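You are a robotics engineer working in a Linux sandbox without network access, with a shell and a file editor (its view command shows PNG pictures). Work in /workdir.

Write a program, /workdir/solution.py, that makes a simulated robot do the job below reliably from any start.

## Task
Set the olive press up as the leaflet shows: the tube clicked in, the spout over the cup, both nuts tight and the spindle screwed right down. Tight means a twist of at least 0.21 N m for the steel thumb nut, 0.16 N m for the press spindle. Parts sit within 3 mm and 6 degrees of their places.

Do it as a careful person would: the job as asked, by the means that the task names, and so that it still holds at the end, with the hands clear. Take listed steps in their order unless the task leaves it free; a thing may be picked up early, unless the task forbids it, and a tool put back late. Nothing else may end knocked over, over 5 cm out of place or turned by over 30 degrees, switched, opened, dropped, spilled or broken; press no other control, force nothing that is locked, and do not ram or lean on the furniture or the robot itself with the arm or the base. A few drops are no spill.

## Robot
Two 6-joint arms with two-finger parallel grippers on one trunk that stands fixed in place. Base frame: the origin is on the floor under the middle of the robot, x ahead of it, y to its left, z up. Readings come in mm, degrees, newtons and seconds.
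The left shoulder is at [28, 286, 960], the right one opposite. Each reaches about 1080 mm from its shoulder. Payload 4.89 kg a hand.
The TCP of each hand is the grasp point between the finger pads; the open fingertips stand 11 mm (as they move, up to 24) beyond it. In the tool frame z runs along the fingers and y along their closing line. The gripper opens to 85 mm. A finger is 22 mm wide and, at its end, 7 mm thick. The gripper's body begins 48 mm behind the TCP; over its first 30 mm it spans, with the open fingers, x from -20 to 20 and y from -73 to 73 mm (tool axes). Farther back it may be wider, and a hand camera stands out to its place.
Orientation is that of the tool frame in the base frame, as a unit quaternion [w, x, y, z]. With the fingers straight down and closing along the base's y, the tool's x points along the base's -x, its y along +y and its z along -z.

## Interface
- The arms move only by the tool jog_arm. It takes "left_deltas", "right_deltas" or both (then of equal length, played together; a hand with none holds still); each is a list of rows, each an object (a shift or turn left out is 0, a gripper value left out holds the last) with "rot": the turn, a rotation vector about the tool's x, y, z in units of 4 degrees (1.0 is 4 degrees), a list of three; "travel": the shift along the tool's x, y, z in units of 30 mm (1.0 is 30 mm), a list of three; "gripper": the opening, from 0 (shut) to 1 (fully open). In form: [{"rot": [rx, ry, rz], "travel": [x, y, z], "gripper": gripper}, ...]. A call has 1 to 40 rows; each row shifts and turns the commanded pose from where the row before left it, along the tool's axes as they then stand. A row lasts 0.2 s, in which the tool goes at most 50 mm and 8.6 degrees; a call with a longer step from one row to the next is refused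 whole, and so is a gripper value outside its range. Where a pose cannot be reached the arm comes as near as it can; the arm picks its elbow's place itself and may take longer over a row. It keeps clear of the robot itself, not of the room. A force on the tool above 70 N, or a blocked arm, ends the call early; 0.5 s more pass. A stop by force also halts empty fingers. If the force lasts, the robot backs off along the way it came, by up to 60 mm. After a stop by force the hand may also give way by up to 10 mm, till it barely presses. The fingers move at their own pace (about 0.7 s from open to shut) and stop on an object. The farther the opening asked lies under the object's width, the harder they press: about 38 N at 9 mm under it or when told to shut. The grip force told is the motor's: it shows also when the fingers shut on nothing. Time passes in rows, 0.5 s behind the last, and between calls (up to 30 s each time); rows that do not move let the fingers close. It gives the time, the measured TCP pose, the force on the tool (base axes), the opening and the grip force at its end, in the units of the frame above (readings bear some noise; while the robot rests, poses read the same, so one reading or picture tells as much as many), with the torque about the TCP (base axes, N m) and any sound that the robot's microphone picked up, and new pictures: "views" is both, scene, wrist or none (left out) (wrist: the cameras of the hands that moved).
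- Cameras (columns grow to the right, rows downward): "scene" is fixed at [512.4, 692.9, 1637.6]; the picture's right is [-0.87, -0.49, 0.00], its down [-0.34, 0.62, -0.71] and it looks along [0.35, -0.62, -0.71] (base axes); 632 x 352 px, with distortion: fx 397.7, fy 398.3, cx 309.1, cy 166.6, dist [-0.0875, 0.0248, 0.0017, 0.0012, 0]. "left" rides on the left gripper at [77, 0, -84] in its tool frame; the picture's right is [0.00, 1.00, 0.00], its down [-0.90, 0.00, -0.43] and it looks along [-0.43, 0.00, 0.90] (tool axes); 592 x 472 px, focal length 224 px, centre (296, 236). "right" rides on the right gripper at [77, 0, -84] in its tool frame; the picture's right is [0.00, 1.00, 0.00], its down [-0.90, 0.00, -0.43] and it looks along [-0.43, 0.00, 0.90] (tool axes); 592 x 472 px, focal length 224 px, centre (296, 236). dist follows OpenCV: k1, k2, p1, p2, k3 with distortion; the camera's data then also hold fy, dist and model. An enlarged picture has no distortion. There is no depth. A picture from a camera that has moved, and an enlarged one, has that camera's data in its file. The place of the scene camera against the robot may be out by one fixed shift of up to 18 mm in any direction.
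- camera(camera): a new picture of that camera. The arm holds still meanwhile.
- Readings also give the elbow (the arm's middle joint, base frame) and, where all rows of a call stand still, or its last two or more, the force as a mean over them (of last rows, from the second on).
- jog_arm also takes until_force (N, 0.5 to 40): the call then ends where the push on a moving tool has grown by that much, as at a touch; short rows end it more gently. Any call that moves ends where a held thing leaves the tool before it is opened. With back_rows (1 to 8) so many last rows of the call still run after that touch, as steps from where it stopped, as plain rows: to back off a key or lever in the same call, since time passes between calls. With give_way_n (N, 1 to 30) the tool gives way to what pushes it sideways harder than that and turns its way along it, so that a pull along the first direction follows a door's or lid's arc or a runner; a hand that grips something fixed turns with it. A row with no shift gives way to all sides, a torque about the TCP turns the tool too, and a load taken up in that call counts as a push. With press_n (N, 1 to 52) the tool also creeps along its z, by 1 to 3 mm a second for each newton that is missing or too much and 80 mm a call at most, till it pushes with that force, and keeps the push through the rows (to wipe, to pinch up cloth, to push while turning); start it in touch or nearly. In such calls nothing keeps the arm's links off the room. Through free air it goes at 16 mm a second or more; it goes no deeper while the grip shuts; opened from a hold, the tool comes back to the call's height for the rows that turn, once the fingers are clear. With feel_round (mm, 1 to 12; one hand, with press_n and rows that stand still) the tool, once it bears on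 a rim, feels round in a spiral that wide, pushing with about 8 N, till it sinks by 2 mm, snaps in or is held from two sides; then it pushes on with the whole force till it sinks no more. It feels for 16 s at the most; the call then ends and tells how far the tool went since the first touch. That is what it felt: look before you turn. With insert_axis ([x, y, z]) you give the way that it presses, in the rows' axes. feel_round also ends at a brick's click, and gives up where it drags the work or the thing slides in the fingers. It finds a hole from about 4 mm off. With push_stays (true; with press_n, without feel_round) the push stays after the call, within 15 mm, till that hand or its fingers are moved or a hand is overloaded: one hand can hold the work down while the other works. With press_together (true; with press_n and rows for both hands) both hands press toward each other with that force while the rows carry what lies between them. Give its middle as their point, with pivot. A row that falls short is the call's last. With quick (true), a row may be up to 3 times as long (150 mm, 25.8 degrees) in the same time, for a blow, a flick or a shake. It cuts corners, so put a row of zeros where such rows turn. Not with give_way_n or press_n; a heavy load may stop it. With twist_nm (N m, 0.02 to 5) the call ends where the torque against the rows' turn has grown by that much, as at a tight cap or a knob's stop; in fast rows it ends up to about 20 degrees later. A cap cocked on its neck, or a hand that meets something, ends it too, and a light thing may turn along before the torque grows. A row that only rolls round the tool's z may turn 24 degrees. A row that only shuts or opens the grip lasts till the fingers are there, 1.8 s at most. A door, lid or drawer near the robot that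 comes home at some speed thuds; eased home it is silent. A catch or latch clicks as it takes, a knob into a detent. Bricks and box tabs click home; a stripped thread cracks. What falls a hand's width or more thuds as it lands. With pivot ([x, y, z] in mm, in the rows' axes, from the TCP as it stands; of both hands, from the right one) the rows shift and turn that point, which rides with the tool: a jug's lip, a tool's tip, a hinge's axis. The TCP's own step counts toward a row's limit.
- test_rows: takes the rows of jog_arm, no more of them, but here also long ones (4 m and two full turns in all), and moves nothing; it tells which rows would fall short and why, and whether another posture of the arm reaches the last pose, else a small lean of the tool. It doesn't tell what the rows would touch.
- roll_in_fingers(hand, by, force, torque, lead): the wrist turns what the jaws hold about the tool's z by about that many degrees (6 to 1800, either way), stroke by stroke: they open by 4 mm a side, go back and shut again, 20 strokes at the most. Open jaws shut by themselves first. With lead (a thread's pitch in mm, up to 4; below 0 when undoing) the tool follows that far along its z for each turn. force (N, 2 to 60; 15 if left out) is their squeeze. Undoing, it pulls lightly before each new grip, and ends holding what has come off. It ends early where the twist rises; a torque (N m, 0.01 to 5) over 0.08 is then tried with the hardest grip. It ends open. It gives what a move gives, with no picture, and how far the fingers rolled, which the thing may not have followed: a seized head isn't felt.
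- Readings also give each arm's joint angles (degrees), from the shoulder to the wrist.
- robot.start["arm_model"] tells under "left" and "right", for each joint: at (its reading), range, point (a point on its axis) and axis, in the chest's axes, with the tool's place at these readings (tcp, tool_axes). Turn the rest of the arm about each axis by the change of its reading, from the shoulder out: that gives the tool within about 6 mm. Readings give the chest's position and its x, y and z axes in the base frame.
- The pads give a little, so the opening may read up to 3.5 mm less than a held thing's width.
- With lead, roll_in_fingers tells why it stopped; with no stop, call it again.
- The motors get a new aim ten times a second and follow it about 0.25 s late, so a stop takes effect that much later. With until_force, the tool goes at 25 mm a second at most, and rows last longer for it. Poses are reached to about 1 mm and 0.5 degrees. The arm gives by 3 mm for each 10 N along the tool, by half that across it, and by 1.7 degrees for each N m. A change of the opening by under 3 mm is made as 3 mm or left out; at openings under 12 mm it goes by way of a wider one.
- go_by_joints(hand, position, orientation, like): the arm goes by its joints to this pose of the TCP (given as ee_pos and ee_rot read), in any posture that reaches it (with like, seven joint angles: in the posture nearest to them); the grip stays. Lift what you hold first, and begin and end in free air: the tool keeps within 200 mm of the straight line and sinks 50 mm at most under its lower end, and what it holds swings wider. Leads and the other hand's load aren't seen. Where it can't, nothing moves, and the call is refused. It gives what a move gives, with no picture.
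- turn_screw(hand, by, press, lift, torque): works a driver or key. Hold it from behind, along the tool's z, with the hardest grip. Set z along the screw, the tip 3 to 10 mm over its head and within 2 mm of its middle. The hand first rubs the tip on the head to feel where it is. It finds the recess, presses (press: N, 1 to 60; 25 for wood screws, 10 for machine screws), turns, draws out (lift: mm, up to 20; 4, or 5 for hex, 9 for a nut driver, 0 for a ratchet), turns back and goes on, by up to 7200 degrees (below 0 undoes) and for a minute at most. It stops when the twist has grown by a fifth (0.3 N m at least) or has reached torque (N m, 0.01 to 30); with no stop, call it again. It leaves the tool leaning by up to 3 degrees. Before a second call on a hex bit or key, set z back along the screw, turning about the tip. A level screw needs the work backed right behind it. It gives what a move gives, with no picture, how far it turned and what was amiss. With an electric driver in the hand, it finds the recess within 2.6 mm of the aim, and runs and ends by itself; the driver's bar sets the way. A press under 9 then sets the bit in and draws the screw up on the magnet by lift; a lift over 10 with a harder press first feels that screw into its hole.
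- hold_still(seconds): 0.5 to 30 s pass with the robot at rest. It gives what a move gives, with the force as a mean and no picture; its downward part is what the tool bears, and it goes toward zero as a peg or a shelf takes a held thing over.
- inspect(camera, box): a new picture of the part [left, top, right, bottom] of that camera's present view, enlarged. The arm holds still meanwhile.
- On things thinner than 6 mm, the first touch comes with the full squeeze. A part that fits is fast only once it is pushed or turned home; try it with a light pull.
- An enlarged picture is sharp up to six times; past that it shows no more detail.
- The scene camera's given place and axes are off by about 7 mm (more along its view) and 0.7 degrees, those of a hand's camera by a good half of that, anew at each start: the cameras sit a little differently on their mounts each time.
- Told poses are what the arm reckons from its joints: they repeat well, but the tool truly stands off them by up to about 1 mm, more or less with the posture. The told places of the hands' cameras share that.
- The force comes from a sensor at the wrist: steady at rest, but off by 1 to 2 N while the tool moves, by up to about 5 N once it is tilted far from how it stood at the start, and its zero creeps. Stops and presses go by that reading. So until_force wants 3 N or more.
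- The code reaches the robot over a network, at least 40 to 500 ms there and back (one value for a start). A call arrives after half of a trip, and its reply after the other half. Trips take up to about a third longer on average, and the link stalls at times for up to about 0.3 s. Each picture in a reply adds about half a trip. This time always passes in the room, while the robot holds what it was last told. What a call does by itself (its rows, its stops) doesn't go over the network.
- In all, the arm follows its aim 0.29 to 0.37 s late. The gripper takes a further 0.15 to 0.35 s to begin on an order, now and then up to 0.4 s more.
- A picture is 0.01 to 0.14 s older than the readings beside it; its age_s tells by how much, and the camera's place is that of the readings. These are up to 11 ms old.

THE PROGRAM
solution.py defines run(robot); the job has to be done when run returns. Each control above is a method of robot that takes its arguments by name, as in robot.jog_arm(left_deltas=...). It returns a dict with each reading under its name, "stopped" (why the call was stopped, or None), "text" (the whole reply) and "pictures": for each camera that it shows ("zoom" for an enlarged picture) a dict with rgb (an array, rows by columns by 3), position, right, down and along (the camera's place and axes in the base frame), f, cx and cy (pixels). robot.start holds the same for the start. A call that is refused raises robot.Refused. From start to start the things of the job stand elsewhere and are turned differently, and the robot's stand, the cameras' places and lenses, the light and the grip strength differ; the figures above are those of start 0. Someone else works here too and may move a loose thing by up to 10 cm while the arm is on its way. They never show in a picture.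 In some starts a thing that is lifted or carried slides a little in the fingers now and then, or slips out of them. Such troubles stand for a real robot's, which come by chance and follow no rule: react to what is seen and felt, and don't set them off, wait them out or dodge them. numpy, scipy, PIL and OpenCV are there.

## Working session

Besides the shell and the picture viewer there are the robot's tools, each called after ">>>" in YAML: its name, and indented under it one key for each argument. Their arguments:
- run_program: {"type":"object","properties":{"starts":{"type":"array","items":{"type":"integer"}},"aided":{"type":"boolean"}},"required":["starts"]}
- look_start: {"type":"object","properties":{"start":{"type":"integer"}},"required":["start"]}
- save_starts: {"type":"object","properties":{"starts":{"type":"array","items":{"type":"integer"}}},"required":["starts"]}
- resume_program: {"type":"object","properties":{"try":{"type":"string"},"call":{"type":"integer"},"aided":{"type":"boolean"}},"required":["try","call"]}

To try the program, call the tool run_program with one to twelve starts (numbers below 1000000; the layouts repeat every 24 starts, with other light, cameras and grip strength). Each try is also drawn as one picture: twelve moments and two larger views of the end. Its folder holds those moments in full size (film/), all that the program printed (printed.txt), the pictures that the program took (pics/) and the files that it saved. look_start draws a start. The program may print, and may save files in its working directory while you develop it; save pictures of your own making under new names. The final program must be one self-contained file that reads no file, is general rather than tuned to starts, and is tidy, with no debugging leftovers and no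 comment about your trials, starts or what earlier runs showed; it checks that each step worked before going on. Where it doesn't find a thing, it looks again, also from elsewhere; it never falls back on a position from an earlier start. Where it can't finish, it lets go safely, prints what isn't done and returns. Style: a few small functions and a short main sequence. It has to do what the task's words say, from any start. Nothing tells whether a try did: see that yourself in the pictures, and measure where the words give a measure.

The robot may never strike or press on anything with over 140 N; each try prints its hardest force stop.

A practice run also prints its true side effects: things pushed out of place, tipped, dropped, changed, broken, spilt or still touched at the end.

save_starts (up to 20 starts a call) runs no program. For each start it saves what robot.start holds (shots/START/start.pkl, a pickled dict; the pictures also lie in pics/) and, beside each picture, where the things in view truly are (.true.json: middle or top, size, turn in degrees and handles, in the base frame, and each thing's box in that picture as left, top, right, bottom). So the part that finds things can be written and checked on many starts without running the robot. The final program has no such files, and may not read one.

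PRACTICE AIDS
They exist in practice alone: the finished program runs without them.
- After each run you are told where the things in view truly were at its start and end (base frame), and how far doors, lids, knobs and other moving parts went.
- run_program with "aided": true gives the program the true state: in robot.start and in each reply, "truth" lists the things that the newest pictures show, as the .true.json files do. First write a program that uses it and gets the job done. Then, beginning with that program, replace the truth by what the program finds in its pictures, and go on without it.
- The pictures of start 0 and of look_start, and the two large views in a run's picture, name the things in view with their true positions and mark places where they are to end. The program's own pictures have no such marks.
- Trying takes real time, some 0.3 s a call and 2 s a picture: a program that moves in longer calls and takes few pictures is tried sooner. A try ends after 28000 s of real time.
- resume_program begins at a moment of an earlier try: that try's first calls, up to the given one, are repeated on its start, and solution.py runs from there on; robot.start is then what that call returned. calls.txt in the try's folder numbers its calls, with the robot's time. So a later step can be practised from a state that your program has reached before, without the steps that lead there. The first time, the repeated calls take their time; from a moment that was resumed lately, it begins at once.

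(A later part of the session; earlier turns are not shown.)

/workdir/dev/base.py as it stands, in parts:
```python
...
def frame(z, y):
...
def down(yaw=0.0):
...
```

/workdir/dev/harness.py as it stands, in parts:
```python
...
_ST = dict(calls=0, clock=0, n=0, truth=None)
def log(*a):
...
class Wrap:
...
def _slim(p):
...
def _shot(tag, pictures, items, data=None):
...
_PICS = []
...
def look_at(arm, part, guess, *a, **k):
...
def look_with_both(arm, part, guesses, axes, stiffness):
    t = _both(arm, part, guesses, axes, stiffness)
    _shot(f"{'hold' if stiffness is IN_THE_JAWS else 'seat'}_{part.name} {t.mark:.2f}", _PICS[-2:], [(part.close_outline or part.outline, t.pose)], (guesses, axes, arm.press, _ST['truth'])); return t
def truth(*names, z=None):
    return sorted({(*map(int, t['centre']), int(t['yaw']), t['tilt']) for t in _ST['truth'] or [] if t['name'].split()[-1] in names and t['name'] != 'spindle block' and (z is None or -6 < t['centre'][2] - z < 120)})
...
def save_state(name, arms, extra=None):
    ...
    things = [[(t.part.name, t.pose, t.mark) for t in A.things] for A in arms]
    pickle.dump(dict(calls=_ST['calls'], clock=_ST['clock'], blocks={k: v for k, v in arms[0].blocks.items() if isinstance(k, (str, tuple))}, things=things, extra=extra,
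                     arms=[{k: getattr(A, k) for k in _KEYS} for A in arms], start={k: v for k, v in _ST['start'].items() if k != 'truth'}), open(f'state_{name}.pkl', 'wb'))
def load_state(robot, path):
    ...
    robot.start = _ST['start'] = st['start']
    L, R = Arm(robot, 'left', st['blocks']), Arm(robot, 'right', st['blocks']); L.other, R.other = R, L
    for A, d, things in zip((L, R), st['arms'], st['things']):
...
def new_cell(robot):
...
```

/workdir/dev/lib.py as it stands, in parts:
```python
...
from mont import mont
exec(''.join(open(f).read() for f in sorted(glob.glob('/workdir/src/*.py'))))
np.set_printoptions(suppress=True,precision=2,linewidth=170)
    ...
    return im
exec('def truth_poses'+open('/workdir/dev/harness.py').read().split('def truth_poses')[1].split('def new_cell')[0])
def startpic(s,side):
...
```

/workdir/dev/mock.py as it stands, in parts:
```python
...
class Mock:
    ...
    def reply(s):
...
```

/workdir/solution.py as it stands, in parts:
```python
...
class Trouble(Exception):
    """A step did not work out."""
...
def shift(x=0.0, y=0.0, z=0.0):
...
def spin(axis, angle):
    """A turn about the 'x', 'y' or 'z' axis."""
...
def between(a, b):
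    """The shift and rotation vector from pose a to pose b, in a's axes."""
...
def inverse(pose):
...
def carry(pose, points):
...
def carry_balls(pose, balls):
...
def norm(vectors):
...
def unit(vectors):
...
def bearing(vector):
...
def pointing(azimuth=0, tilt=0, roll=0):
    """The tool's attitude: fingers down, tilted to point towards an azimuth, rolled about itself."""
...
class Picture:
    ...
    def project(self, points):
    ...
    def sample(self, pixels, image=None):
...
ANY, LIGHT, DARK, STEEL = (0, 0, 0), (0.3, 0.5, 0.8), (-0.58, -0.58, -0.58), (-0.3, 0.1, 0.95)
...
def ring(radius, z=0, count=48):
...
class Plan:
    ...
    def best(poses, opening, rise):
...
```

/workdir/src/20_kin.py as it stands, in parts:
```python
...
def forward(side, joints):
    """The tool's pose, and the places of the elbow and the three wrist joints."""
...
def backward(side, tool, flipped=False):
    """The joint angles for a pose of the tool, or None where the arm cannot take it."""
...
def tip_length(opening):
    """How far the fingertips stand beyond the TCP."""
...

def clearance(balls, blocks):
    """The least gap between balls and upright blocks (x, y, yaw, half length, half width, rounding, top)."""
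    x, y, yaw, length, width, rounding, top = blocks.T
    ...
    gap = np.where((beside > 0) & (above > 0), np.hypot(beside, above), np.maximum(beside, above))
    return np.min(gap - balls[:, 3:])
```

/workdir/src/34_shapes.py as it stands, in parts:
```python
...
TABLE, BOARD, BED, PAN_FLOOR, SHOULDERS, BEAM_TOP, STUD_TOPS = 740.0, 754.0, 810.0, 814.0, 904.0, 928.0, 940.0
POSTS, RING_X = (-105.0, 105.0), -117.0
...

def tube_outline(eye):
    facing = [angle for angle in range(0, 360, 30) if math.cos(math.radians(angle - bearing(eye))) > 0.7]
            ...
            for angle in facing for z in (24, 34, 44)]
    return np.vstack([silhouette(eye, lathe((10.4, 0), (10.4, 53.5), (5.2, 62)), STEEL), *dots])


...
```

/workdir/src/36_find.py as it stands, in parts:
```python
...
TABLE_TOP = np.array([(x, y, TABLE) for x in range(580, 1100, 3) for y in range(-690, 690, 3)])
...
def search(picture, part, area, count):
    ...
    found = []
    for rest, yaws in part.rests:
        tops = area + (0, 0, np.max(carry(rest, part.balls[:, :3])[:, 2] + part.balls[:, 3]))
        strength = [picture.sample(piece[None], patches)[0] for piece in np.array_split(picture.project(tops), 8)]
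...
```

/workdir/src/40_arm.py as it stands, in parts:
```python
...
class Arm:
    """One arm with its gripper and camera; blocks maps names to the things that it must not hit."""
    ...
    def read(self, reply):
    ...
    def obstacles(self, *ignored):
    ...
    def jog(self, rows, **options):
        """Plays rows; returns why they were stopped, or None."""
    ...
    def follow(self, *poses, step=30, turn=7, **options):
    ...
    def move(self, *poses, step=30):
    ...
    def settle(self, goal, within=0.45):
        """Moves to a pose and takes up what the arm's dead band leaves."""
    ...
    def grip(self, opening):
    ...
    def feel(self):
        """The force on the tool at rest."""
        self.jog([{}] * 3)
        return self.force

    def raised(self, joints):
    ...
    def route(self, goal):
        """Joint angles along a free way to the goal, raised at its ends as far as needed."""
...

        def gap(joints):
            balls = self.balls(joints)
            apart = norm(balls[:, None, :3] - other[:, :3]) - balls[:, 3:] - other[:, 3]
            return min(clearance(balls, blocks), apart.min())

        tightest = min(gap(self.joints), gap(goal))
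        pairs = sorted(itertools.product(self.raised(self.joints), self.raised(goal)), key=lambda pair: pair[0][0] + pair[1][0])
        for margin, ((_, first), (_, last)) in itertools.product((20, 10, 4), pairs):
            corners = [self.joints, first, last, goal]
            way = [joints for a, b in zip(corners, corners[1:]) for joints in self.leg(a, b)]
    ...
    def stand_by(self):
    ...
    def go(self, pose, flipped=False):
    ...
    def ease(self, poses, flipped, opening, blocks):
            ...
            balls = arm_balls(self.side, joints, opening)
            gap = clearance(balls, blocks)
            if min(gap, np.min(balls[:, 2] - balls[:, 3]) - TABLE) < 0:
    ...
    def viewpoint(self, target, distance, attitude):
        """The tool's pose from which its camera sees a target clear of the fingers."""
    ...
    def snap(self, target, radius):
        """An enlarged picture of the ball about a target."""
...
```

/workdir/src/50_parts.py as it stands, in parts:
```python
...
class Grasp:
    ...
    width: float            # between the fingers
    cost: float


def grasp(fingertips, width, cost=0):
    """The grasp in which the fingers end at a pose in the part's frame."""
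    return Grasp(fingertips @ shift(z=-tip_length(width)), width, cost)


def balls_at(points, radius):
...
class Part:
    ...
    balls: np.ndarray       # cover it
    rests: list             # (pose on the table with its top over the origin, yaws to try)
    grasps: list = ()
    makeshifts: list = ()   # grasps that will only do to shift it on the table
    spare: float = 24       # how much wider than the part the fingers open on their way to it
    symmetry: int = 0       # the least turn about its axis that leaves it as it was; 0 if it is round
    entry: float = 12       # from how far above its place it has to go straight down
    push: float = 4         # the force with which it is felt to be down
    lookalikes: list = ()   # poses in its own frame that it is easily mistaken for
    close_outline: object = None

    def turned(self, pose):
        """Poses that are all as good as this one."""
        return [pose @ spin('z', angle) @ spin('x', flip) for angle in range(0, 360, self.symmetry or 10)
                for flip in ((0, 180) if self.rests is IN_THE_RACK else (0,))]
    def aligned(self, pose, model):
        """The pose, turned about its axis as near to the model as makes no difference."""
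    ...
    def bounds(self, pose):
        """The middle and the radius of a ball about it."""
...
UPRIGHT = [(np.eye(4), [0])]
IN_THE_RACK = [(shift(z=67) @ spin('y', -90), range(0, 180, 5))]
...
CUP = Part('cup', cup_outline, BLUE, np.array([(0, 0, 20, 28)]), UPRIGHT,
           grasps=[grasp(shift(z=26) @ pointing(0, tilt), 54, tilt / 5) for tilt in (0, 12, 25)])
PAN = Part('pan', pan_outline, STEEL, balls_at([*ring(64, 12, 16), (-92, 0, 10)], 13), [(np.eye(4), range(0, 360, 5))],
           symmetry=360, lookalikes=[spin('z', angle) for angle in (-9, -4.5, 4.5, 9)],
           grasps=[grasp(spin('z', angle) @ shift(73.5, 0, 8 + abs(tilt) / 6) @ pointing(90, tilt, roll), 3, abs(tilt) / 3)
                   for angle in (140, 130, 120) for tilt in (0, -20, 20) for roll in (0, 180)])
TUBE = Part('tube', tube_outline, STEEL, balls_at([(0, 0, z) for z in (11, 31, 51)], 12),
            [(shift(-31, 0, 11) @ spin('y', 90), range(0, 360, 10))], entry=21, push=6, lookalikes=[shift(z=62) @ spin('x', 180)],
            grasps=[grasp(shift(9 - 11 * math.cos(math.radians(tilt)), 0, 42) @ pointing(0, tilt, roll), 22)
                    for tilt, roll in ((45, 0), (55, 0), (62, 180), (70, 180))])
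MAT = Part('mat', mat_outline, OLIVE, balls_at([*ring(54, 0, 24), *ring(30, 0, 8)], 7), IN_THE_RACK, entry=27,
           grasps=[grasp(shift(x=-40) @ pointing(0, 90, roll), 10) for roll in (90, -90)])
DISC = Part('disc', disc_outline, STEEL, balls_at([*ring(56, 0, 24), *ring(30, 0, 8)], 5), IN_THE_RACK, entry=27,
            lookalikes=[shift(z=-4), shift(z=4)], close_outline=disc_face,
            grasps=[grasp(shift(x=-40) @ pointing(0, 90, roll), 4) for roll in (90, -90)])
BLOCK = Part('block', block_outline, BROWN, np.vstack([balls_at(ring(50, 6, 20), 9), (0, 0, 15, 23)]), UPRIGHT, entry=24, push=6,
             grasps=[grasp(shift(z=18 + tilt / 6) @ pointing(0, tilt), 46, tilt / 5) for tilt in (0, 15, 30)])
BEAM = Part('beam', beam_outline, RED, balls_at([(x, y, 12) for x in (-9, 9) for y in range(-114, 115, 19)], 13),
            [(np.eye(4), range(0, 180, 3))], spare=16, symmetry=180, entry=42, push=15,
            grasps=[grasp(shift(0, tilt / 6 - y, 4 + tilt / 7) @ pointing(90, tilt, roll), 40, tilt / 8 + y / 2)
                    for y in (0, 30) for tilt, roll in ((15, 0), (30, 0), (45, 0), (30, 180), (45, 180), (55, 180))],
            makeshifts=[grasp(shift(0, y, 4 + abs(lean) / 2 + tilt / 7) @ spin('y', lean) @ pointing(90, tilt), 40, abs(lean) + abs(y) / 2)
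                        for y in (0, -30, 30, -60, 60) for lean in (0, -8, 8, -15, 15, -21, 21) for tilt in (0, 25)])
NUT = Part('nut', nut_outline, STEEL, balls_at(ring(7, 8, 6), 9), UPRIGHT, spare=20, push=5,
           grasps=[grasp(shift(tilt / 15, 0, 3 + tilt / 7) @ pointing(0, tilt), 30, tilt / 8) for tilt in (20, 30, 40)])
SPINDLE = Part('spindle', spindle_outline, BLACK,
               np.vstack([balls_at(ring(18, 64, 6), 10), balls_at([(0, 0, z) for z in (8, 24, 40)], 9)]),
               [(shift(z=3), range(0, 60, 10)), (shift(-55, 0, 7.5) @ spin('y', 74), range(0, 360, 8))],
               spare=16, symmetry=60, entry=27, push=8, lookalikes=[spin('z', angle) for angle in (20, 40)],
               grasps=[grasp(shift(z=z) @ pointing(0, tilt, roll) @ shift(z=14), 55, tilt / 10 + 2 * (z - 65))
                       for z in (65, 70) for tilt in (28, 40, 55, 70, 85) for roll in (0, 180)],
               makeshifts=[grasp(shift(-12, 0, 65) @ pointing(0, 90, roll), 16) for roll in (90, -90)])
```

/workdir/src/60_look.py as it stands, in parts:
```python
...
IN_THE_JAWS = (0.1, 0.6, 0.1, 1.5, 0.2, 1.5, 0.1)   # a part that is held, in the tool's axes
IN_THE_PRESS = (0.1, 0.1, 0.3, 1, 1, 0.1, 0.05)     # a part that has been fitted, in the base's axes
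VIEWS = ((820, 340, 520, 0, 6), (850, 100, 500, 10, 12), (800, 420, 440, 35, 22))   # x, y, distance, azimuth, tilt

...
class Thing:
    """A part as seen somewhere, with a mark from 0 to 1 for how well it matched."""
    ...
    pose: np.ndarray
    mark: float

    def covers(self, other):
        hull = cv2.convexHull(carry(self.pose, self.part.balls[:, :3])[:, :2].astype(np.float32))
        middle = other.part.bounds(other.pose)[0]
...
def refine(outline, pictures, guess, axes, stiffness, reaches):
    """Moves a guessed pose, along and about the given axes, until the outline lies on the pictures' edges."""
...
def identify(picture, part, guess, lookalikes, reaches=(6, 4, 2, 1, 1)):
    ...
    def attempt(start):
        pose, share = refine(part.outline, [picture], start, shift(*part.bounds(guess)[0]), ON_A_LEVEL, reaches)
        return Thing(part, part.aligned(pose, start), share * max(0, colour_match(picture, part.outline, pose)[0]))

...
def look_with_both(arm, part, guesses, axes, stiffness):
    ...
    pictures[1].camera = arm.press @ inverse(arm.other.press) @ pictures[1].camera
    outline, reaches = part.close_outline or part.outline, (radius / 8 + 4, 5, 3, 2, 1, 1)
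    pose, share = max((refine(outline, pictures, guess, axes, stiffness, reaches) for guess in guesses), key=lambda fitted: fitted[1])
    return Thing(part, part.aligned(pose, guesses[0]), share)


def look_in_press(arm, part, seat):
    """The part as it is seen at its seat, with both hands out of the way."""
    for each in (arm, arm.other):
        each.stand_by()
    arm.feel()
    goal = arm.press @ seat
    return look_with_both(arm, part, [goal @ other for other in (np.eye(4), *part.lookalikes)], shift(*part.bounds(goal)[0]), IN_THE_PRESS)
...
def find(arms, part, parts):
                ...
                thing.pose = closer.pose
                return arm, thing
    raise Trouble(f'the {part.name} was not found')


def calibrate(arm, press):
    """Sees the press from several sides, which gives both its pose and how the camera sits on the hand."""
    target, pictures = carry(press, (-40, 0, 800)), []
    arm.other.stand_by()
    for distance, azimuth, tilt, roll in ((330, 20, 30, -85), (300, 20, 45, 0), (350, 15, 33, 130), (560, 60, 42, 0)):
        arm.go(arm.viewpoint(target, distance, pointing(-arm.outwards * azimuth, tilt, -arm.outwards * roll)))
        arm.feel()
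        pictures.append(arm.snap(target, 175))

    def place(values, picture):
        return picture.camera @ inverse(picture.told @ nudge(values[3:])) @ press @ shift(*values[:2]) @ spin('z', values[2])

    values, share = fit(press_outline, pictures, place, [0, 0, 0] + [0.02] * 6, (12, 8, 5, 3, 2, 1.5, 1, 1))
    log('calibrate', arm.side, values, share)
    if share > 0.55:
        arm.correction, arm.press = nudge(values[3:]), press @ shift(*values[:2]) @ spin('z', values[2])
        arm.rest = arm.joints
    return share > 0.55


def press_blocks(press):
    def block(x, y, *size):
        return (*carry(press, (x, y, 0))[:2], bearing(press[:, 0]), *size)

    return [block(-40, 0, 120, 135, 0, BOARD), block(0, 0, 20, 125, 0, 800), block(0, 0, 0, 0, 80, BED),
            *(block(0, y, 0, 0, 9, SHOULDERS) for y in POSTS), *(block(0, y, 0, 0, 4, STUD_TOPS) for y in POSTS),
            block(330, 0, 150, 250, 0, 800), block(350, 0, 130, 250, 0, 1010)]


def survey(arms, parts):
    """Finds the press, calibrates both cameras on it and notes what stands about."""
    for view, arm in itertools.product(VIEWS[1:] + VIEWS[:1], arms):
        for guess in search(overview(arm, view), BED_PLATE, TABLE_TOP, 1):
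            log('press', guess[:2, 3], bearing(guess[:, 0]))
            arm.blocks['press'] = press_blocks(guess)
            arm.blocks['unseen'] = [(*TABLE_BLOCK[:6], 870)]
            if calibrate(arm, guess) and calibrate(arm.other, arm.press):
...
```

```bash
cd /workdir && python3 - <<'E'
def sub(p, *pairs):
    p='/workdir/src/'+p; s=open(p).read()
    for a,b in pairs:
        assert s.count(a)==1,(p,a,s.count(a))
        s=s.replace(a,b)
    open(p,'w').write(s)

sub('20_kin.py',
('''def clearance(balls, blocks):
    """The least gap between balls and upright blocks (x, y, yaw, half length, half width, rounding, top)."""''',
'''def gaps(balls, blocks):
    """The gap from each ball to the nearest of upright blocks (x, y, yaw, half length, half width, rounding, top)."""'''),
('    return np.min(gap - balls[:, 3:])','    return gap.min(axis=1) - balls[:, 3]'))

sub('34_shapes.py',
('def tube_outline(eye):','def tube_outline(eye, tint=STEEL):'),
('(5.2, 62)), STEEL), *dots])','(5.2, 62)), tint), *dots])'))

sub('36_find.py',
('    for rest, yaws in part.rests:\n','    for rest, yaws in (entry for entry in part.rests if entry[1]):\n'))

sub('40_arm.py',
('''        self.jog([{}] * 3)
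        return self.force''','''        self.jog([{}] * 3)
        self.other.read(self.reply)
        return self.force'''),
('''        def gap(joints):
            balls = self.balls(joints)
            apart = norm(balls[:, None, :3] - other[:, :3]) - balls[:, 3:] - other[:, 3]
            return min(clearance(balls, blocks), apart.min())

        tightest = min(gap(self.joints), gap(goal))
''','''        def gap(joints):
            balls = self.balls(joints)
            apart = norm(balls[:, None, :3] - other[:, :3]) - balls[:, 3:] - other[:, 3]
            return min(gaps(balls, blocks).min(), apart.min())

        if gap(goal) < -4:
            raise Trouble(f'no room for the {self.side} arm')
        tightest = min(gap(self.joints), gap(goal))
'''),
('gap = clearance(balls, blocks)','gap = gaps(balls, blocks).min()'))

sub('50_parts.py',
('''    cost: float


def grasp(fingertips, width, cost=0):
    """The grasp in which the fingers end at a pose in the part's frame."""
    return Grasp(fingertips @ shift(z=-tip_length(width)), width, cost)
''','''    opening: float          # of the fingers on their way to it
    cost: float


def grasp(fingertips, width, cost=0, spare=24):
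    """The grasp in which the fingers end at a pose in the part's frame."""
    return Grasp(fingertips @ shift(z=-tip_length(width)), width, width + spare, cost)
'''),
("    rests: list             # (pose on the table with its top over the origin, yaws to try)","    rests: list             # (pose on the table with its top over the origin, yaws to search); the best comes last"),
("    spare: float = 24       # how much wider than the part the fingers open on their way to it\n",""),
("    lookalikes: list = ()   #","    slack: float = 2.7      # how far from its place it may be seen\n    lookalikes: list = ()   #"),
("    close_outline: object = None\n","""    close_outline: object = None

    def __post_init__(self):
        self.close_outline = self.close_outline or self.outline
"""),
("balls_at([*ring(64, 12, 16), (-92, 0, 10)], 13), [(np.eye(4), range(0, 360, 5))],\n           symmetry=360,",
 "np.vstack([balls_at([*ring(73, 21, 60), *ring(72, 3, 24)], 3), (-92, 0, 10, 13)]),\n           [(np.eye(4), range(0, 360, 5))], symmetry=360,"),
('''                    for tilt, roll in ((45, 0), (55, 0), (62, 180), (70, 180))])''',
'''                    for tilt, roll in ((45, 0), (55, 0), (62, 180), (70, 180))],
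            makeshifts=[grasp(shift(z=z) @ pointing(0, tilt, roll) @ shift(z=6), 22, abs(z - 31) / 3, spare=10)
                        for z in (31, 14, 48) for tilt in (50, 70, 90, 110, 130) for roll in (0, 180)],
            close_outline=functools.partial(tube_outline, tint=ANY))'''),
("*ring(30, 0, 8)], 7), IN_THE_RACK, entry=27,","*ring(30, 0, 8)], 7), IN_THE_RACK, entry=27, slack=7,"),
("*ring(30, 0, 8)], 5), IN_THE_RACK, entry=27,","*ring(30, 0, 8)], 5), IN_THE_RACK, entry=27, slack=5,"),
("range(0, 180, 3))], spare=16, symmetry","range(0, 180, 3))], symmetry"),
("40, tilt / 8 + y / 2)","40, tilt / 8 + y / 2, spare=16)"),
("40, abs(lean) + abs(y) / 2)\n","40,\n                              abs(lean) + abs(y) / 2, spare=16)\n"),
('''balls_at(ring(7, 8, 6), 9), UPRIGHT, spare=20, push=5,
           grasps=[grasp(shift(tilt / 15, 0, 3 + tilt / 7) @ pointing(0, tilt), 30, tilt / 8) for tilt in (20, 30, 40)])''',
'''balls_at(ring(7, 8, 6), 9), [(shift(-8, 0, 15) @ spin('y', 90), ()), *UPRIGHT],
           push=5, close_outline=nut_body,
           grasps=[grasp(shift(tilt / 15, 0, 3 + tilt / 7) @ pointing(0, tilt), 30, tilt / 8, spare=20) for tilt in (20, 30, 40, 50)],
           makeshifts=[grasp(shift(x, 0, z) @ pointing(0, tilt, roll), 30, spare=10) for roll in (0, 180)
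                       for x, z, tilt in ((0, 5, 0), (5, 10, 65), (5, 11, 90), (6, 8, 130), (5, 9, 140), (3, 10, 155))])'''),
("spare=16, symmetry=60,","symmetry=60,"),
("55, tilt / 10 + 2 * (z - 65))","55, tilt / 10 + 2 * (z - 65), spare=16)"),
("makeshifts=[grasp(shift(-12, 0, 65) @ pointing(0, 90, roll), 16) for roll in (90, -90)])",
 """makeshifts=[*(grasp(shift(-12, 0, 65) @ pointing(0, 90, roll), 16, spare=16) for roll in (90, -90)),
                           *(grasp(shift(z=36) @ pointing(0, tilt, roll) @ shift(z=6), 16, 25) for tilt in (110, 135) for roll in (0, 180))])"""))

sub('60_look.py',
("VIEWS = ((820","ANYHOW = (0.05, 0.05, 0.05, 0.05, 0.05, 0.05, 0.05)\nVIEWS = ((820"),
('''    mark: float

    def covers''','''    mark: float
    astray: bool = False    # whether it may lie anyhow and anywhere

    def covers'''),
("part.aligned(pose, start), share","part.aligned(pose, guess), share"),
('''    outline, reaches = part.close_outline or part.outline, (radius / 8 + 4, 5, 3, 2, 1, 1)
    pose, share = max((refine(outline, pictures, guess, axes, stiffness, reaches) for guess in guesses), key=lambda fitted: fitted[1])
''','''    fits = [refine(part.close_outline, pictures, guess, axes, stiffness, (radius / 8 + 4, 5, 3, 2, 1, 1)) for guess in guesses]
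    pose, share = max(fits, key=lambda fitted: fitted[1])
'''),
('''def look_in_press(arm, part, seat):
    """The part as it is seen at its seat, with both hands out of the way."""
    for each in (arm, arm.other):
        each.stand_by()
    arm.feel()
''','''def stand_back(arm):
    """Both hands go out of the way, to where their cameras see the press."""
    for each in (arm, arm.other):
        each.stand_by()
        if each.opening < 80:
            each.grip(85)
    arm.feel()


def look_in_press(arm, part, seat):
    """The part as it is seen at its seat."""
    stand_back(arm)
'''),
('''                return arm, thing
    raise Trouble(f'the {part.name} was not found')
''','''                return arm, thing
    raise Trouble(f'the {part.name} was not found')


def watch(arms):
    """Each hand's whole view of the table."""
    stand_back(arms[0])
    return [arm.snap(carry(arm.press, (0, 0, BED)), 2000) for arm in arms]


def difference(old, new):
    """An image of how much a picture differs from an earlier one, from 0 to 1."""
    pixels = np.dstack(np.indices(new.rgb.shape[:2])[::-1]) - new.centre
    rays = np.dstack([pixels / new.f, np.ones(new.rgb.shape[:2])])
    was = old.sample(old.project(carry(new.camera, 600 * rays)))
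    was, now = (cv2.GaussianBlur(np.sqrt(image), (0, 0), 0.8) for image in (was, new.rgb))
    beyond = np.maximum(now - cv2.dilate(was, None), cv2.erode(was, None) - now).max(axis=2)
    return cv2.GaussianBlur(np.clip(beyond / 0.6 - 0.3, 0, 1), (0, 0), 1.5)


def likely_poses(part, spots, change):
    """The poses of a part, with its middle at one of the spots, that cover the most change; some for each way up."""
    middle, poses = part.bounds(np.eye(4))[0], []
    for pitch in (0, 90, 180):
        attitudes = [spin('z', yaw) @ spin('y', pitch) @ shift(*-middle) for yaw in range(0, 360, 15)]
        marks = [change(spots[:, None] + carry(attitude, part.balls[:, :3])).mean(axis=1) for attitude in attitudes]
        ranked = sorted(zip(marks, attitudes), key=lambda entry: -entry[0].max())
        poses += [(mark.max(), shift(*spots[mark.argmax()]) @ attitude) for mark, attitude in ranked[:12 if pitch == 90 else 6]]
    return [pose for _, pose in sorted(poses, key=lambda entry: -entry[0])]


def examine(arm, part, guesses):
    """The part as it is seen from three sides, near one of the guesses."""
    (middle, radius), pictures = part.bounds(guesses[0]), []
    arm.other.stand_by()
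    for azimuth, tilt in ((10, 12), (-25, 35), (55, 38), (20, 45), (0, 30), (35, 25)):
        with contextlib.suppress(Trouble):
            arm.go(arm.viewpoint(middle, 330, pointing(-arm.outwards * azimuth, tilt)))
            arm.feel()
            pictures.append(arm.snap(middle, radius + 40))
        if len(pictures) == 3:
            break
    fits = [refine(part.close_outline, pictures, guess, shift(*part.bounds(guess)[0]), ANYHOW, (12, 9, 6, 4, 3, 2, 1, 1))
            for guess in guesses if len(pictures) > 1]
    return Thing(part, *max(fits, key=lambda fitted: fitted[1], default=(guesses[0], 0)), astray=True)


def find_stray(arms, part, before):
    """Like find, for a part that has fallen or been set down since the pictures from before; None if it is not seen."""
    images = [(new, difference(old, new)) for old, new in zip(before, watch(arms))]

    def change(points):
        return np.mean([picture.sample(picture.project(points), image) for picture, image in images], axis=0)

    room = TABLE_TOP[::2, None] + np.outer(range(8, 210, 6), (0, 0, 1))
    spots = np.vstack([piece[change(piece) > 0.15] for piece in np.array_split(room, 8)])
    height = np.concatenate([gaps(balls_at(piece, 0), arms[0].obstacles()) for piece in np.array_split(spots, 20)])
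    spots = spots[(height > -3) & (height < 35)]
    for _ in range(4):
        if not len(spots):
            break
        middle, radius = part.bounds(likely_poses(part, spots[::len(spots) // 2000 + 1], change)[0])
        near = norm(spots - middle) < 20 + radius / 3
        arm = max(arms, key=lambda arm: arm.outwards * (middle[1] - arm.press[1, 3]))
        thing = examine(arm, part, likely_poses(part, spots[near], change))
        log('stray', part.name, middle, '->', part.bounds(thing.pose)[0], thing.pose[:3, 2], thing.mark, truth(part.name))
        if thing.mark > 0.6:
            arm.things.append(thing)
            arm.blocks[thing] = part.blocks(thing.pose)
            return arm, thing
        spots = spots[~near]
    return None
'''),
("block(0, 0, 0, 0, 80, BED),\n","block(0, 0, 0, 0, 80, PAN_FLOOR),\n            block(0, 0, 0, 0, 5, PAN_FLOOR + 16), block(RING_X, 0, 0, 0, 28, BOARD + 4),\n"))
E
cat > src/70_handle.py <<'E'
# ---------------------------------------------------------------- taking and placing

BACK = shift(z=-70)                             # from a grasp to the pose before it
LIFT = 45                                       # how far a part is first lifted straight up
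HOVER = 20                                      # how far over its entry it is carried


@dataclasses.dataclass
class Plan:
    ease: float
    grasp: Grasp
    flipped: bool           # whether the wrist is turned over
    here: np.ndarray        # the part's pose when it is taken
    goal: np.ndarray = None  # and when it is let go


def easiest(arm, poses, way, flipped, opening, rise, blocks):
    """Of these poses of a part, the one that suits the arm best in this grasp, and how well it does."""
    tools = [pose @ way.hold for pose in poses]
    marks = [arm.ease((tool, tool @ BACK, shift(z=rise) @ tool), flipped, opening, blocks) for tool in tools]
    return poses[np.argmax(marks)], max(marks)


def ways_to_take(arm, thing, grasps, blocks):
    """Plans for those of the grasps in which the arm can get at a thing."""
    plans = []
    for way, flipped in itertools.product(grasps, (False, True)):
        here, ease = easiest(arm, thing.part.turned(thing.pose), way, flipped, way.opening, LIFT, blocks)
        plans.append(Plan(ease - way.cost - 10 * flipped, way, flipped, here))
    return [plan for plan in plans if plan.ease > -math.inf]


def best_plan(arm, part, ways, place, blocks):
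    """The best of the ways to take a part that also get it to this place, or None."""
    plans = []
    for plan in ways:
        goal, ease = easiest(arm, part.turned(place), plan.grasp, plan.flipped, plan.grasp.width + 8, part.entry + HOVER, blocks)
        plans.append(dataclasses.replace(plan, ease=plan.ease + ease, goal=goal))
    return max((plan for plan in plans if plan.ease > -math.inf), key=lambda plan: plan.ease, default=None)


def plan_move(arm, thing, place, blocks):
    """A way to take a thing straight to its place, or None."""
    return best_plan(arm, thing.part, ways_to_take(arm, thing, thing.part.grasps, blocks), place, blocks)


def plan_shift(arm, thing, place, blocks):
    """A way to shift a thing to a free spot of the table from which it can be taken to its place, or None."""
    part = thing.part
    ways = ways_to_take(arm, thing, [*part.grasps, *part.makeshifts], blocks) if part.makeshifts else []
    ways = sorted(ways, key=lambda plan: -plan.ease)[:12]
    for (rest, _), x, y, yaw in itertools.product(part.rests[::-1], (800, 730), (400, 320, 480), (0, 45, -45, 90, -90, 135, -135, 180)):
        spot = shift(x, arm.outwards * y, TABLE) @ spin('z', yaw) @ rest
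        if ways and gaps(carry_balls(spot, part.balls), blocks).min() > 40:
            plan = best_plan(arm, part, ways, spot, blocks)
            if plan and plan_move(arm, Thing(part, spot, 1), place, blocks):
                return plan
    return None


def reach(arm, tool, part):
    """Goes forward, with care, to a pose in which the open fingers stand about a part."""
    arm.settle(tool @ shift(z=-50))
    if arm.follow(tool, step=5, until_force=6):
        raise Trouble(f'the fingers met something at the {part.name}')


def close_on(arm, way, part):
    arm.grip(way.width - 12)
    if not max(way.width - 5, 1.5) < arm.opening < way.width + 6:
        raise Trouble(f'the fingers missed the {part.name}')


def take(arm, thing, plan):
    """Grips the thing and lifts it; the arm then knows it as its load."""
    part, here = thing.part, plan.here
    arm.other.stand_by()
    arm.grip(plan.grasp.opening)
    arm.go(here @ plan.grasp.hold @ BACK, plan.flipped)
    if not thing.astray:
        arm.feel()
        seen = look_at(arm, part, here, [other for other in part.lookalikes if other[2, 2] > 0])
        log('seen', part.name, between(here, seen.pose), seen.mark)
        if seen.mark < 0.15 or norm(between(here, seen.pose)) > 15:
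            raise Trouble(f'the {part.name} is no longer where it was')
        here = seen.pose
    tool = here @ plan.grasp.hold
    reach(arm, tool, part)
    close_on(arm, plan.grasp, part)
    log('grip', part.name, arm.opening, arm.force)
    arm.blocks.pop(thing, None)
    arm.origin = here
    carry_as(arm, part, here)
    arm.move(shift(z=LIFT) @ tool, step=12)


def carry_as(arm, part, pose):
    arm.held = inverse(arm.pose) @ pose
    arm.load = [carry_balls(arm.held, part.balls)]


def check_hold(arm, part):
    """Measures how the part sits in the fingers."""
    arm.feel()
    guess, pads = arm.pose @ arm.held, arm.pose @ shift(z=15)
    sight = unit((pads - arm.pose @ arm.mount)[:3, 3])
    guesses = [guess, *(guess @ other for other in part.lookalikes), *(shift(*step * sight) @ guess for step in (-5, 5)),
               *(pads @ spin('y', angle) @ inverse(pads) @ guess for angle in (-9, 9))]
    seen = look_with_both(arm, part, guesses, pads, IN_THE_JAWS)
    log('hold', part.name, between(pads, seen.pose @ inverse(guess) @ pads), seen.mark)
    if seen.mark < 0.3:
        raise Trouble(f'the {part.name} has shifted in the fingers')
    carry_as(arm, part, seen.pose)


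def lower(arm, part, goal, beyond):
    """Takes the held part down to a touch, giving way to the side where it binds; returns its height over the goal."""
    tool = goal @ inverse(arm.held)
    arm.settle(shift(z=part.entry) @ tool)
    free, aside = arm.feel(), np.zeros(2)
    for height in np.arange(part.entry - 3, -beyond - 1, -3):
        if arm.follow(*[shift(*aside, height) @ tool] * 3):
            raise Trouble(f'the {part.name} could not be lowered ({arm.reply["stopped"]})')
        push = arm.force - free
        log('   down', height, arm.pose[:3, 3] - tool[:3, 3], push)
        if push[2] > part.push:
            arm.move(shift(*aside, max(height, arm.pose[2, 3] - tool[2, 3] - 1)) @ tool)
            break
        aside = np.clip(aside + push[:2] / 6, -3, 3)
    log('lower', arm.pose[:3, 3] - tool[:3, 3], push, aside)
    return arm.pose[2, 3] - tool[2, 3]


def release(arm, by=12):
    arm.grip(arm.opening + by)
    arm.load, arm.held = [], None
    arm.move(arm.aim @ BACK, step=10)


def go_over(arm, part, goal):
    """Carries the held part to above a goal."""
    arm.go(shift(z=part.entry + HOVER) @ goal @ inverse(arm.held), arm.joints[4] < 0)


def set_aside(arm, part, spot):
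    go_over(arm, part, spot)
    lower(arm, part, spot, beyond=15)
    release(arm)


def fit_in(arm, part, goal):
    """Lowers the held part into its place, trying to the sides where it will not go in, and lets go.

    A layer is not lowered to a touch, as a finger is under it; it slides down the tube by itself.
    """
    blocks, layer = arm.obstacles('table') - (0, 0, 0, 0, 0, 0, 3), part.rests is IN_THE_RACK
    go_over(arm, part, goal)
    for x, y in ((0, 0), (0, 0), (1.5, 0), (-1.5, 0), (0, 1.5), (0, -1.5)):
        check_hold(arm, part)
        tool = goal @ inverse(arm.held)
        if arm.ease((tool, shift(z=part.entry) @ tool), arm.joints[4] < 0, arm.opening, blocks) == -math.inf:
            break
        if lower(arm, part, shift(x, y) @ goal, beyond=0 if layer else 8) < 2.2:
            return release(arm, 8 if layer else 12)
        arm.move(shift(z=part.entry + HOVER / 2) @ tool, step=8)
    raise Trouble(f'the {part.name} would not go into its place')


def bring(seer, thing, seat):
    """Takes a thing to its seat in the press and returns the arm that did so.

    Where no grasp will do for that, it only shifts the thing to a better spot, and returns None.
    """
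    for arm, planner in itertools.product((seer, seer.other), (plan_move, plan_shift)):
        plan = planner(arm, thing, arm.press @ seat, arm.obstacles(thing, 'table'))
        if plan:
            log('plan', thing.part.name, arm.side, planner.__name__, plan.ease, *(backward(arm.side, T @ plan.grasp.hold, plan.flipped).round() for T in (plan.here, plan.goal)))
            take(arm, thing, plan)
            if planner is plan_shift:
                return set_aside(arm, thing.part, plan.goal)
            fit_in(arm, thing.part, plan.goal)
            return arm
    raise Trouble(f'there is no way to take the {thing.part.name}')


def back_off(arm, part):
    """Puts back what the hand still holds, or draws the empty hand away."""
    if arm.held is not None:
        arm.follow(shift(z=30) @ arm.aim, step=8)
        with contextlib.suppress(Trouble):
            set_aside(arm, part, arm.origin)
    if arm.held is None and gaps(arm.balls(), arm.obstacles()).min() < 70:
        arm.grip(arm.opening + 14)
        arm.follow(arm.aim @ BACK, step=10)


@contextlib.contextmanager
def attempt(arms, part):
    """After a mishap with a part, gets the hands clear so that the step can be tried again."""
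    try:
        yield
    except Trouble as trouble:
        print(f'Mishap: {trouble}.')
        log('TROUBLE', trouble, truth(part.name))
        for arm in arms:
            back_off(arm, part)


E
cat > src/80_steps.py <<'E'
# ---------------------------------------------------------------- the steps

TUBE_TOP = 878.0
LOWEST_RELEASE, FINGER_ROOM = 860.0, 25.0       # for a level layer with a finger under it: over the pan's rim, over the stack
PAN_SEAT = shift(0.9, 0.6, BED)                 # the layers settle towards the hand that lets them go, so it leans the other way


@dataclasses.dataclass
class Thread:
    length: float           # from its first bite to tight
    pitch: float
    torque: float           # N m, with a margin over what counts as tight
    grasps: list


NUT_THREAD = Thread(7.5, 1.25, 0.33, NUT.grasps[:3])
SPINDLE_THREAD = Thread(12, 2, 0.28, [grasp(shift(z=65) @ pointing(0, tilt) @ shift(z=12), 51, tilt / 8) for tilt in (20, 30, 40)])


def sits(thing, goal):
    """Whether a thing is seen to be in this pose."""
    part = thing.part
    miss = min((between(goal, pose) for pose in part.turned(thing.pose)), key=lambda miss: norm(miss[3:]))
    turn = miss[3:] if part.symmetry >= 180 else miss[3:5]
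    if norm(miss[:3]) < 30: log('sits', part.name, miss, thing.mark, truth(part.name, z=goal[2, 3]))
    return thing.mark > 0.25 and norm(miss[:3]) < part.slack and norm(turn) < 4.5


def put(arms, loose, part, seat, release_at=None):
    """Gets a loose part into its seat, which is given in the press's frame, and sees that it is there."""
    before, astray = watch(arms), False
    for _ in range(10):
        for arm in arms:
            arm.origin = None
        with attempt(arms, part):
            arm, thing = astray and find_stray(arms, part, before) or find(arms, part, loose)
            if not sits(thing, arm.press @ seat):
                arm = bring(arm, thing, seat if release_at is None else release_at)
                if arm is None:
                    continue
                if not sits(look_in_press(arm, part, seat), arm.press @ seat):
                    raise Trouble(f'the {part.name} does not sit right')
            loose.remove(part)
            arm.blocks.pop(thing, None)
            arm.blocks[part, len(loose)] = part.blocks(arm.press @ seat)
            save_state(f'{13 - len(loose)}{part.name}', arms, [p.name for p in loose])
            return arm
        astray = astray or any(arm.origin is not None for arm in arms)
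    raise Trouble(f'the {part.name} is not in its place')


def press_down(arm, top):
    """Presses on a point with the edge of the shut fingers until something snaps."""
    blocks = np.array(arm.blocks['press'], float)
    tools = [(tilt, top @ pointing(azimuth, tilt) @ shift(-11, 0, -tip_length(0))) for azimuth in range(-60, 61, 15) for tilt in (15, 25, 35)]
    _, tool = max(tools, key=lambda entry: arm.ease((entry[1], shift(z=30) @ entry[1]), False, 0, blocks) - entry[0] / 5)
    arm.grip(0)
    arm.go(shift(z=30) @ tool)
    arm.settle(shift(z=8) @ tool)
    free = arm.feel()
    for depth in range(0, 52, 4):
        if arm.follow(shift(z=-depth) @ tool) or 'snap' in arm.sounds or arm.force[2] - free[2] > 52 or arm.pose[2, 3] < tool[2, 3] - 9:
            break
    log('click', depth, arm.force - free, arm.pose[:3, 3] - tool[:3, 3], tool[:3, 2])
    arm.move(shift(z=30) @ tool, step=10)


def click_tube(arm, seat):
    """Presses the tube home; returns where its axis then stands in the press's frame."""
    for _ in range(4):
        tube = look_in_press(arm, TUBE, seat)
        if 'snap' in arm.sounds + arm.other.sounds and sits(tube, arm.press @ seat):
            return shift(*(inverse(arm.press) @ tube.pose)[:2, 3])
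        with attempt([arm], TUBE):
            press_down(arm, shift(*tube.pose[:2, 3], TUBE_TOP))
    raise Trouble('the tube has not clicked in')


def stack_layers(arms, loose, axis):
    """Threads mats and disc on the tube; returns the height of the stack's top."""
    top = PAN_FLOOR
    for part in (MAT, MAT, DISC, MAT, MAT):
        thickness = part.grasps[0].width
        put(arms, loose, part, axis @ shift(z=top + thickness / 2), axis @ shift(z=max(LOWEST_RELEASE, top + FINGER_ROOM)))
        top += thickness
    return top


def plan_strokes(arms, seat, thread, blocks):
    """The arm, the grasp, the part's pose at the start of a stroke and the stroke's angle that suit best."""
    plans = []
    for arm, way, swing, azimuth in itertools.product(arms, thread.grasps, (60, 90, 120), range(-30, 121, 15)):
        start = arm.press @ seat @ spin('z', azimuth)
        tools = [start @ shift(z=height) @ spin('z', -angle) @ way.hold
                 for angle in range(0, swing + 1, 30) for height in (1.5, thread.length + 25)]
        plans.append((arm.ease(tools, False, way.width + 14, blocks) + swing / 6 - way.cost, arm, way, start, swing))
    ease, *plan = max(plans, key=lambda plan: plan[0])
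    log('strokes', ease, plan[0].side, plan[1].cost * 8, bearing(plan[2][:, 0]), plan[3])
    if ease == -math.inf:
        raise Trouble('there is no room to turn')
    return plan


def twist(arm, axis):
    """The torque with which the tool turns a thing clockwise about an upright axis."""
    return arm.moment[2] + np.cross((arm.pose - axis)[:3, 3] / 1000, arm.force)[2]


def stroke(arm, part, thread, way, start, angles):
    """Grips, turns clockwise, lets go and swings back; returns the angle, whether it met a stop and the last torque.

    It turns through the angles, or with none in small steps up to the thread's torque.
    """
    def helix(turns, sink=0):
        return [start @ shift(z=-sink - thread.pitch * turn / 360) @ spin('z', -turn) @ way.hold for turn in turns]

    free = twist(arm, start)
    close_on(arm, way, part)
    if angles:
        stopped = bool(arm.follow(*helix(angles, 1), twist_nm=0.2))
    else:
        for tool in helix(range(2, 26, 2)):
            arm.follow(tool)
            log('    step', twist(arm, start) - free)
            if twist(arm, start) - free > thread.torque + 0.05:
                break
        stopped = twist(arm, start) - free > 0.7 * thread.torque
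    angle, torque = -bearing((inverse(start) @ arm.pose @ inverse(way.hold))[:, 0]), twist(arm, start)
    arm.grip(way.width + 14)
    torque -= twist(arm, start)
    arm.move(*helix(np.linspace(angle, 0, math.ceil(abs(angle) / 6.9) + 2), thread.pitch * angle / 720))
    return angle, stopped, torque


def tighten(arms, part, seat, thread, height, blocks):
    """Turns a part that stands this high over its seat down its thread, until the torque is reached."""
    arm, way, start, swing = plan_strokes(arms, seat, thread, blocks)
    arm.grip(way.width + 14)
    arm.go(start @ shift(z=height) @ way.hold @ BACK)
    reach(arm, start @ shift(z=height) @ way.hold, part)
    stopped = False
    while height > -2.5:
        step = 6 if height > 1.2 else 3
        angle, stopped, torque = stroke(arm, part, thread, way, start @ shift(z=height), () if stopped else range(step, swing + 1, step))
        height -= thread.pitch * max(angle, 10) / 360
        log('stroke', angle, stopped, torque, height, arm.force, truth(part.name, z=920))
        if torque > thread.torque:
            return arm.move(arm.aim @ BACK, step=10)
    raise Trouble(f'the {part.name} turns without getting tight')


def screw_down(arms, loose, part, seat, thread):
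    """Sets a nut or the spindle on its thread and screws it right down."""
    height = thread.length
    arm = put(arms, loose, part, shift(z=height) @ seat)
    for _ in range(4):
        with attempt(arms, part):
            tighten(arms, part, seat, thread, height, arm.obstacles('table', (part, len(loose))))
            if sits(look_in_press(arm, part, seat), arm.press @ seat):
                return
        seen = max((look_in_press(arm, part, shift(z=rise) @ seat) for rise in np.linspace(0, thread.length, 4)), key=lambda thing: thing.mark)
        height = np.clip(seen.pose[2, 3] - seat[2, 3], 0, thread.length)
    raise Trouble(f'the {part.name} is not tight')


def set_up(arms, loose):
    survey(arms, loose)
    put(arms, loose, CUP, shift(RING_X, 0, BOARD))
    put(arms, loose, PAN, PAN_SEAT)
    tube_seat = PAN_SEAT @ shift(z=PAN_FLOOR - BED)
    axis = click_tube(put(arms, loose, TUBE, tube_seat @ shift(z=1)), tube_seat)
    top = stack_layers(arms, loose, axis)
    put(arms, loose, BLOCK, shift(*axis[:2, 3] / 2, top))
    put(arms, loose, BEAM, shift(z=SHOULDERS))
    for y in POSTS:
        screw_down(arms, loose, NUT, shift(0, y, BEAM_TOP), NUT_THREAD)
    screw_down(arms, loose, SPINDLE, shift(z=top + 37), SPINDLE_THREAD)


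E
python3 - <<'E'
p='/workdir/dev/harness.py'; s=open(p).read()
s=s.replace("[(part.close_outline or part.outline, t.pose)]","[(part.close_outline, t.pose)]")
s=s.replace("blocks={k: v for k, v in arms[0].blocks.items() if isinstance(k, (str, tuple))}","blocks={(k if isinstance(k, str) else (k[0].name, k[1])): v for k, v in arms[0].blocks.items() if isinstance(k, (str, tuple))}")
s=s.replace("    L, R = Arm(robot, 'left', st['blocks'])","    st['blocks'] = {(k if isinstance(k, str) else (globals()[k[0].upper()], k[1])): v for k, v in st['blocks'].items()}\n    L, R = Arm(robot, 'left', st['blocks'])")
s=s.replace("def truth(*names","""_find_stray, _examine, _watch = find_stray, examine, watch
def watch(arms):
    _ST['watch'] = _watch(arms); return _ST['watch']
def examine(arm, part, guesses):
    _PICS.clear(); t = _examine(arm, part, guesses)
    if _PICS: _shot(f'examine_{part.name} {t.mark:.2f}', _PICS[-3:], [(part.close_outline, t.pose)], (guesses, arm.press, _ST['truth']))
    return t
def find_stray(arms, part, before):
    n = _ST['calls']; save_state(f'stray{n}', arms, part.name)
    try: return _find_stray(arms, part, before)
    finally: pickle.dump(([_slim(p) for p in before], [_slim(p) for p in _ST['watch']], _ST['truth']), open(f'f{n:04d}_watch_{part.name}.pkl', 'wb'))
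def truth(*names""")
open(p,'w').write(s)
E
cat > dev/drop.py <<'E'
_DROPS = {}
_travel = Arm.travel
_take = take
_RNG = np.random.default_rng()
def take(arm, thing, plan):
    _ST['part'] = thing.part.name; _ST['astray'] = thing.astray; _take(arm, thing, plan)
_fit_in = fit_in
def fit_in(arm, part, goal):
    if _DROPS.get(part.name, 0) > 0:
        _DROPS[part.name] -= 1
        way = arm.route(backward(arm.side, shift(z=part.entry + HOVER) @ goal @ inverse(arm.held), arm.joints[4] < 0))
        k = max(1, int(len(way) * _RNG.uniform(0.02, 1.0) ** 0.7))
        arm.move(*(forward(arm.side, j)[0] for j in way[:k]), step=45)
        log('DROP', part.name, k, len(way), arm.pose[:3, 3])
        arm.grip(arm.opening + 10); arm.load, arm.held = [], None
        raise Trouble('dropped on purpose')
    _fit_in(arm, part, goal)
E
cat > dev/dA.py <<'E'
def run(robot):
    import traceback
    robot = Wrap(robot)
    L, R = new_cell(robot); arms = (R, L)
    loose = [CUP, PAN, TUBE, MAT, MAT, DISC, MAT, MAT, BLOCK, BEAM, NUT, NUT, SPINDLE]
    _DROPS['tube'] = 3
    try:
        survey(arms, loose)
        put(arms, loose, CUP, shift(RING_X, 0, BOARD))
        put(arms, loose, PAN, PAN_SEAT)
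        tube_seat = PAN_SEAT @ shift(z=PAN_FLOOR - BED)
        axis = click_tube(put(arms, loose, TUBE, tube_seat @ shift(z=1)), tube_seat)
        log('DONE', axis[:2, 3])
    except Exception: log('FAILED', traceback.format_exc()[-900:])
E
cat > dev/full.py <<'E'
def run(robot):
    import traceback
    robot = Wrap(robot)
    L, R = new_cell(robot)
    try: set_up((R, L), [CUP, PAN, TUBE, MAT, MAT, DISC, MAT, MAT, BLOCK, BEAM, NUT, NUT, SPINDLE]); log('DONE')
    except Exception: log('FAILED', traceback.format_exc()[-900:])
E
./mk.sh dev/harness.py dev/drop.py dev/dA.py && python3 -m pyflakes solution.py 2>/dev/null | head; grep -n 'clearance\|\.spare' solution.py; cat dev/mock.py | head -40
```

```text
"""kinematic mock: python3 dev/mock.py START"""
import sys,pickle,runpy,os,numpy as np
from scipy.spatial.transform import Rotation as Rot
S=runpy.run_path('/workdir/solution.py')
class Mock:
    class Refused(Exception): pass
    def __init__(s,n):
        s.start=pickle.load(open(f'/workdir/shots/{n}/start.pkl','rb')); s.T={}; s.q={}; s.g={}; s.t=0; s.calls=0; s.pics=0
        for h in('left','right'):
            s.q[h]=np.delete(s.start[h+'_joint angles'],2); s.T[h]=S['forward'](h,s.q[h])[0]; s.g[h]=85.
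    def reply(s):
        r=dict(stopped=None,text='',clock=s.t); s.calls+=1
        for h in s.T:
            r.update({h+'_ee_pos':s.T[h][:3,3],h+'_ee_rot':np.roll(Rot.from_matrix(s.T[h][:3,:3]).as_quat(),1),h+'_joint angles':np.insert(s.q[h],2,0),h+'_force':[0,0,0],h+'_moment':[0,0,0],h+'_opening':s.g[h],h+'_grasp_force':0})
        return r
    def jog_arm(s,left_deltas=None,right_deltas=None,**k):
        for h,rows in(('left',left_deltas),('right',right_deltas)):
            for r in rows or []:
                t=np.array(r.get('travel',[0,0,0]))*30; w=np.array(r.get('rot',[0,0,0]))*4
                m=3 if k.get('quick') else 1
                assert np.linalg.norm(t)<=50*m and np.linalg.norm(w)<=8.6*m and len(rows)<=40,(t,w)
                s.T[h]=s.T[h]@S['nudge'](np.r_[t,w]); s.t+=.2
                q=S['backward'](h,s.T[h],s.q[h][4]<0)
                if q is None: print('mock: unreachable',h,s.T[h][:3,3].round(),s.q[h].round())
                else: s.q[h]=q
                if 'gripper' in r: s.g[h]=85*r['gripper']
        s.t+=.7
        return s.reply()
    def go_by_joints(s,hand,position,orientation,like):
        s.q[hand]=np.delete(like,2); s.T[hand]=S['forward'](hand,s.q[hand])[0]; return s.reply()
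    def hold_still(s,seconds): return s.reply()
    def inspect(s,camera,box):
        assert 0<=box[0]<box[2]<=592 and 0<=box[1]<box[3]<=472,box
        s.pics+=1
        return dict(pictures=dict(zoom=s.start['pictures'][camera]))
if __name__=='__main__':
    os.makedirs('/tmp/mock',exist_ok=True); os.chdir('/tmp/mock')
    m=Mock(int(sys.argv[1])); S['run'](m); print('mock time',round(m.t),'calls',m.calls,'pics',m.pics)
```

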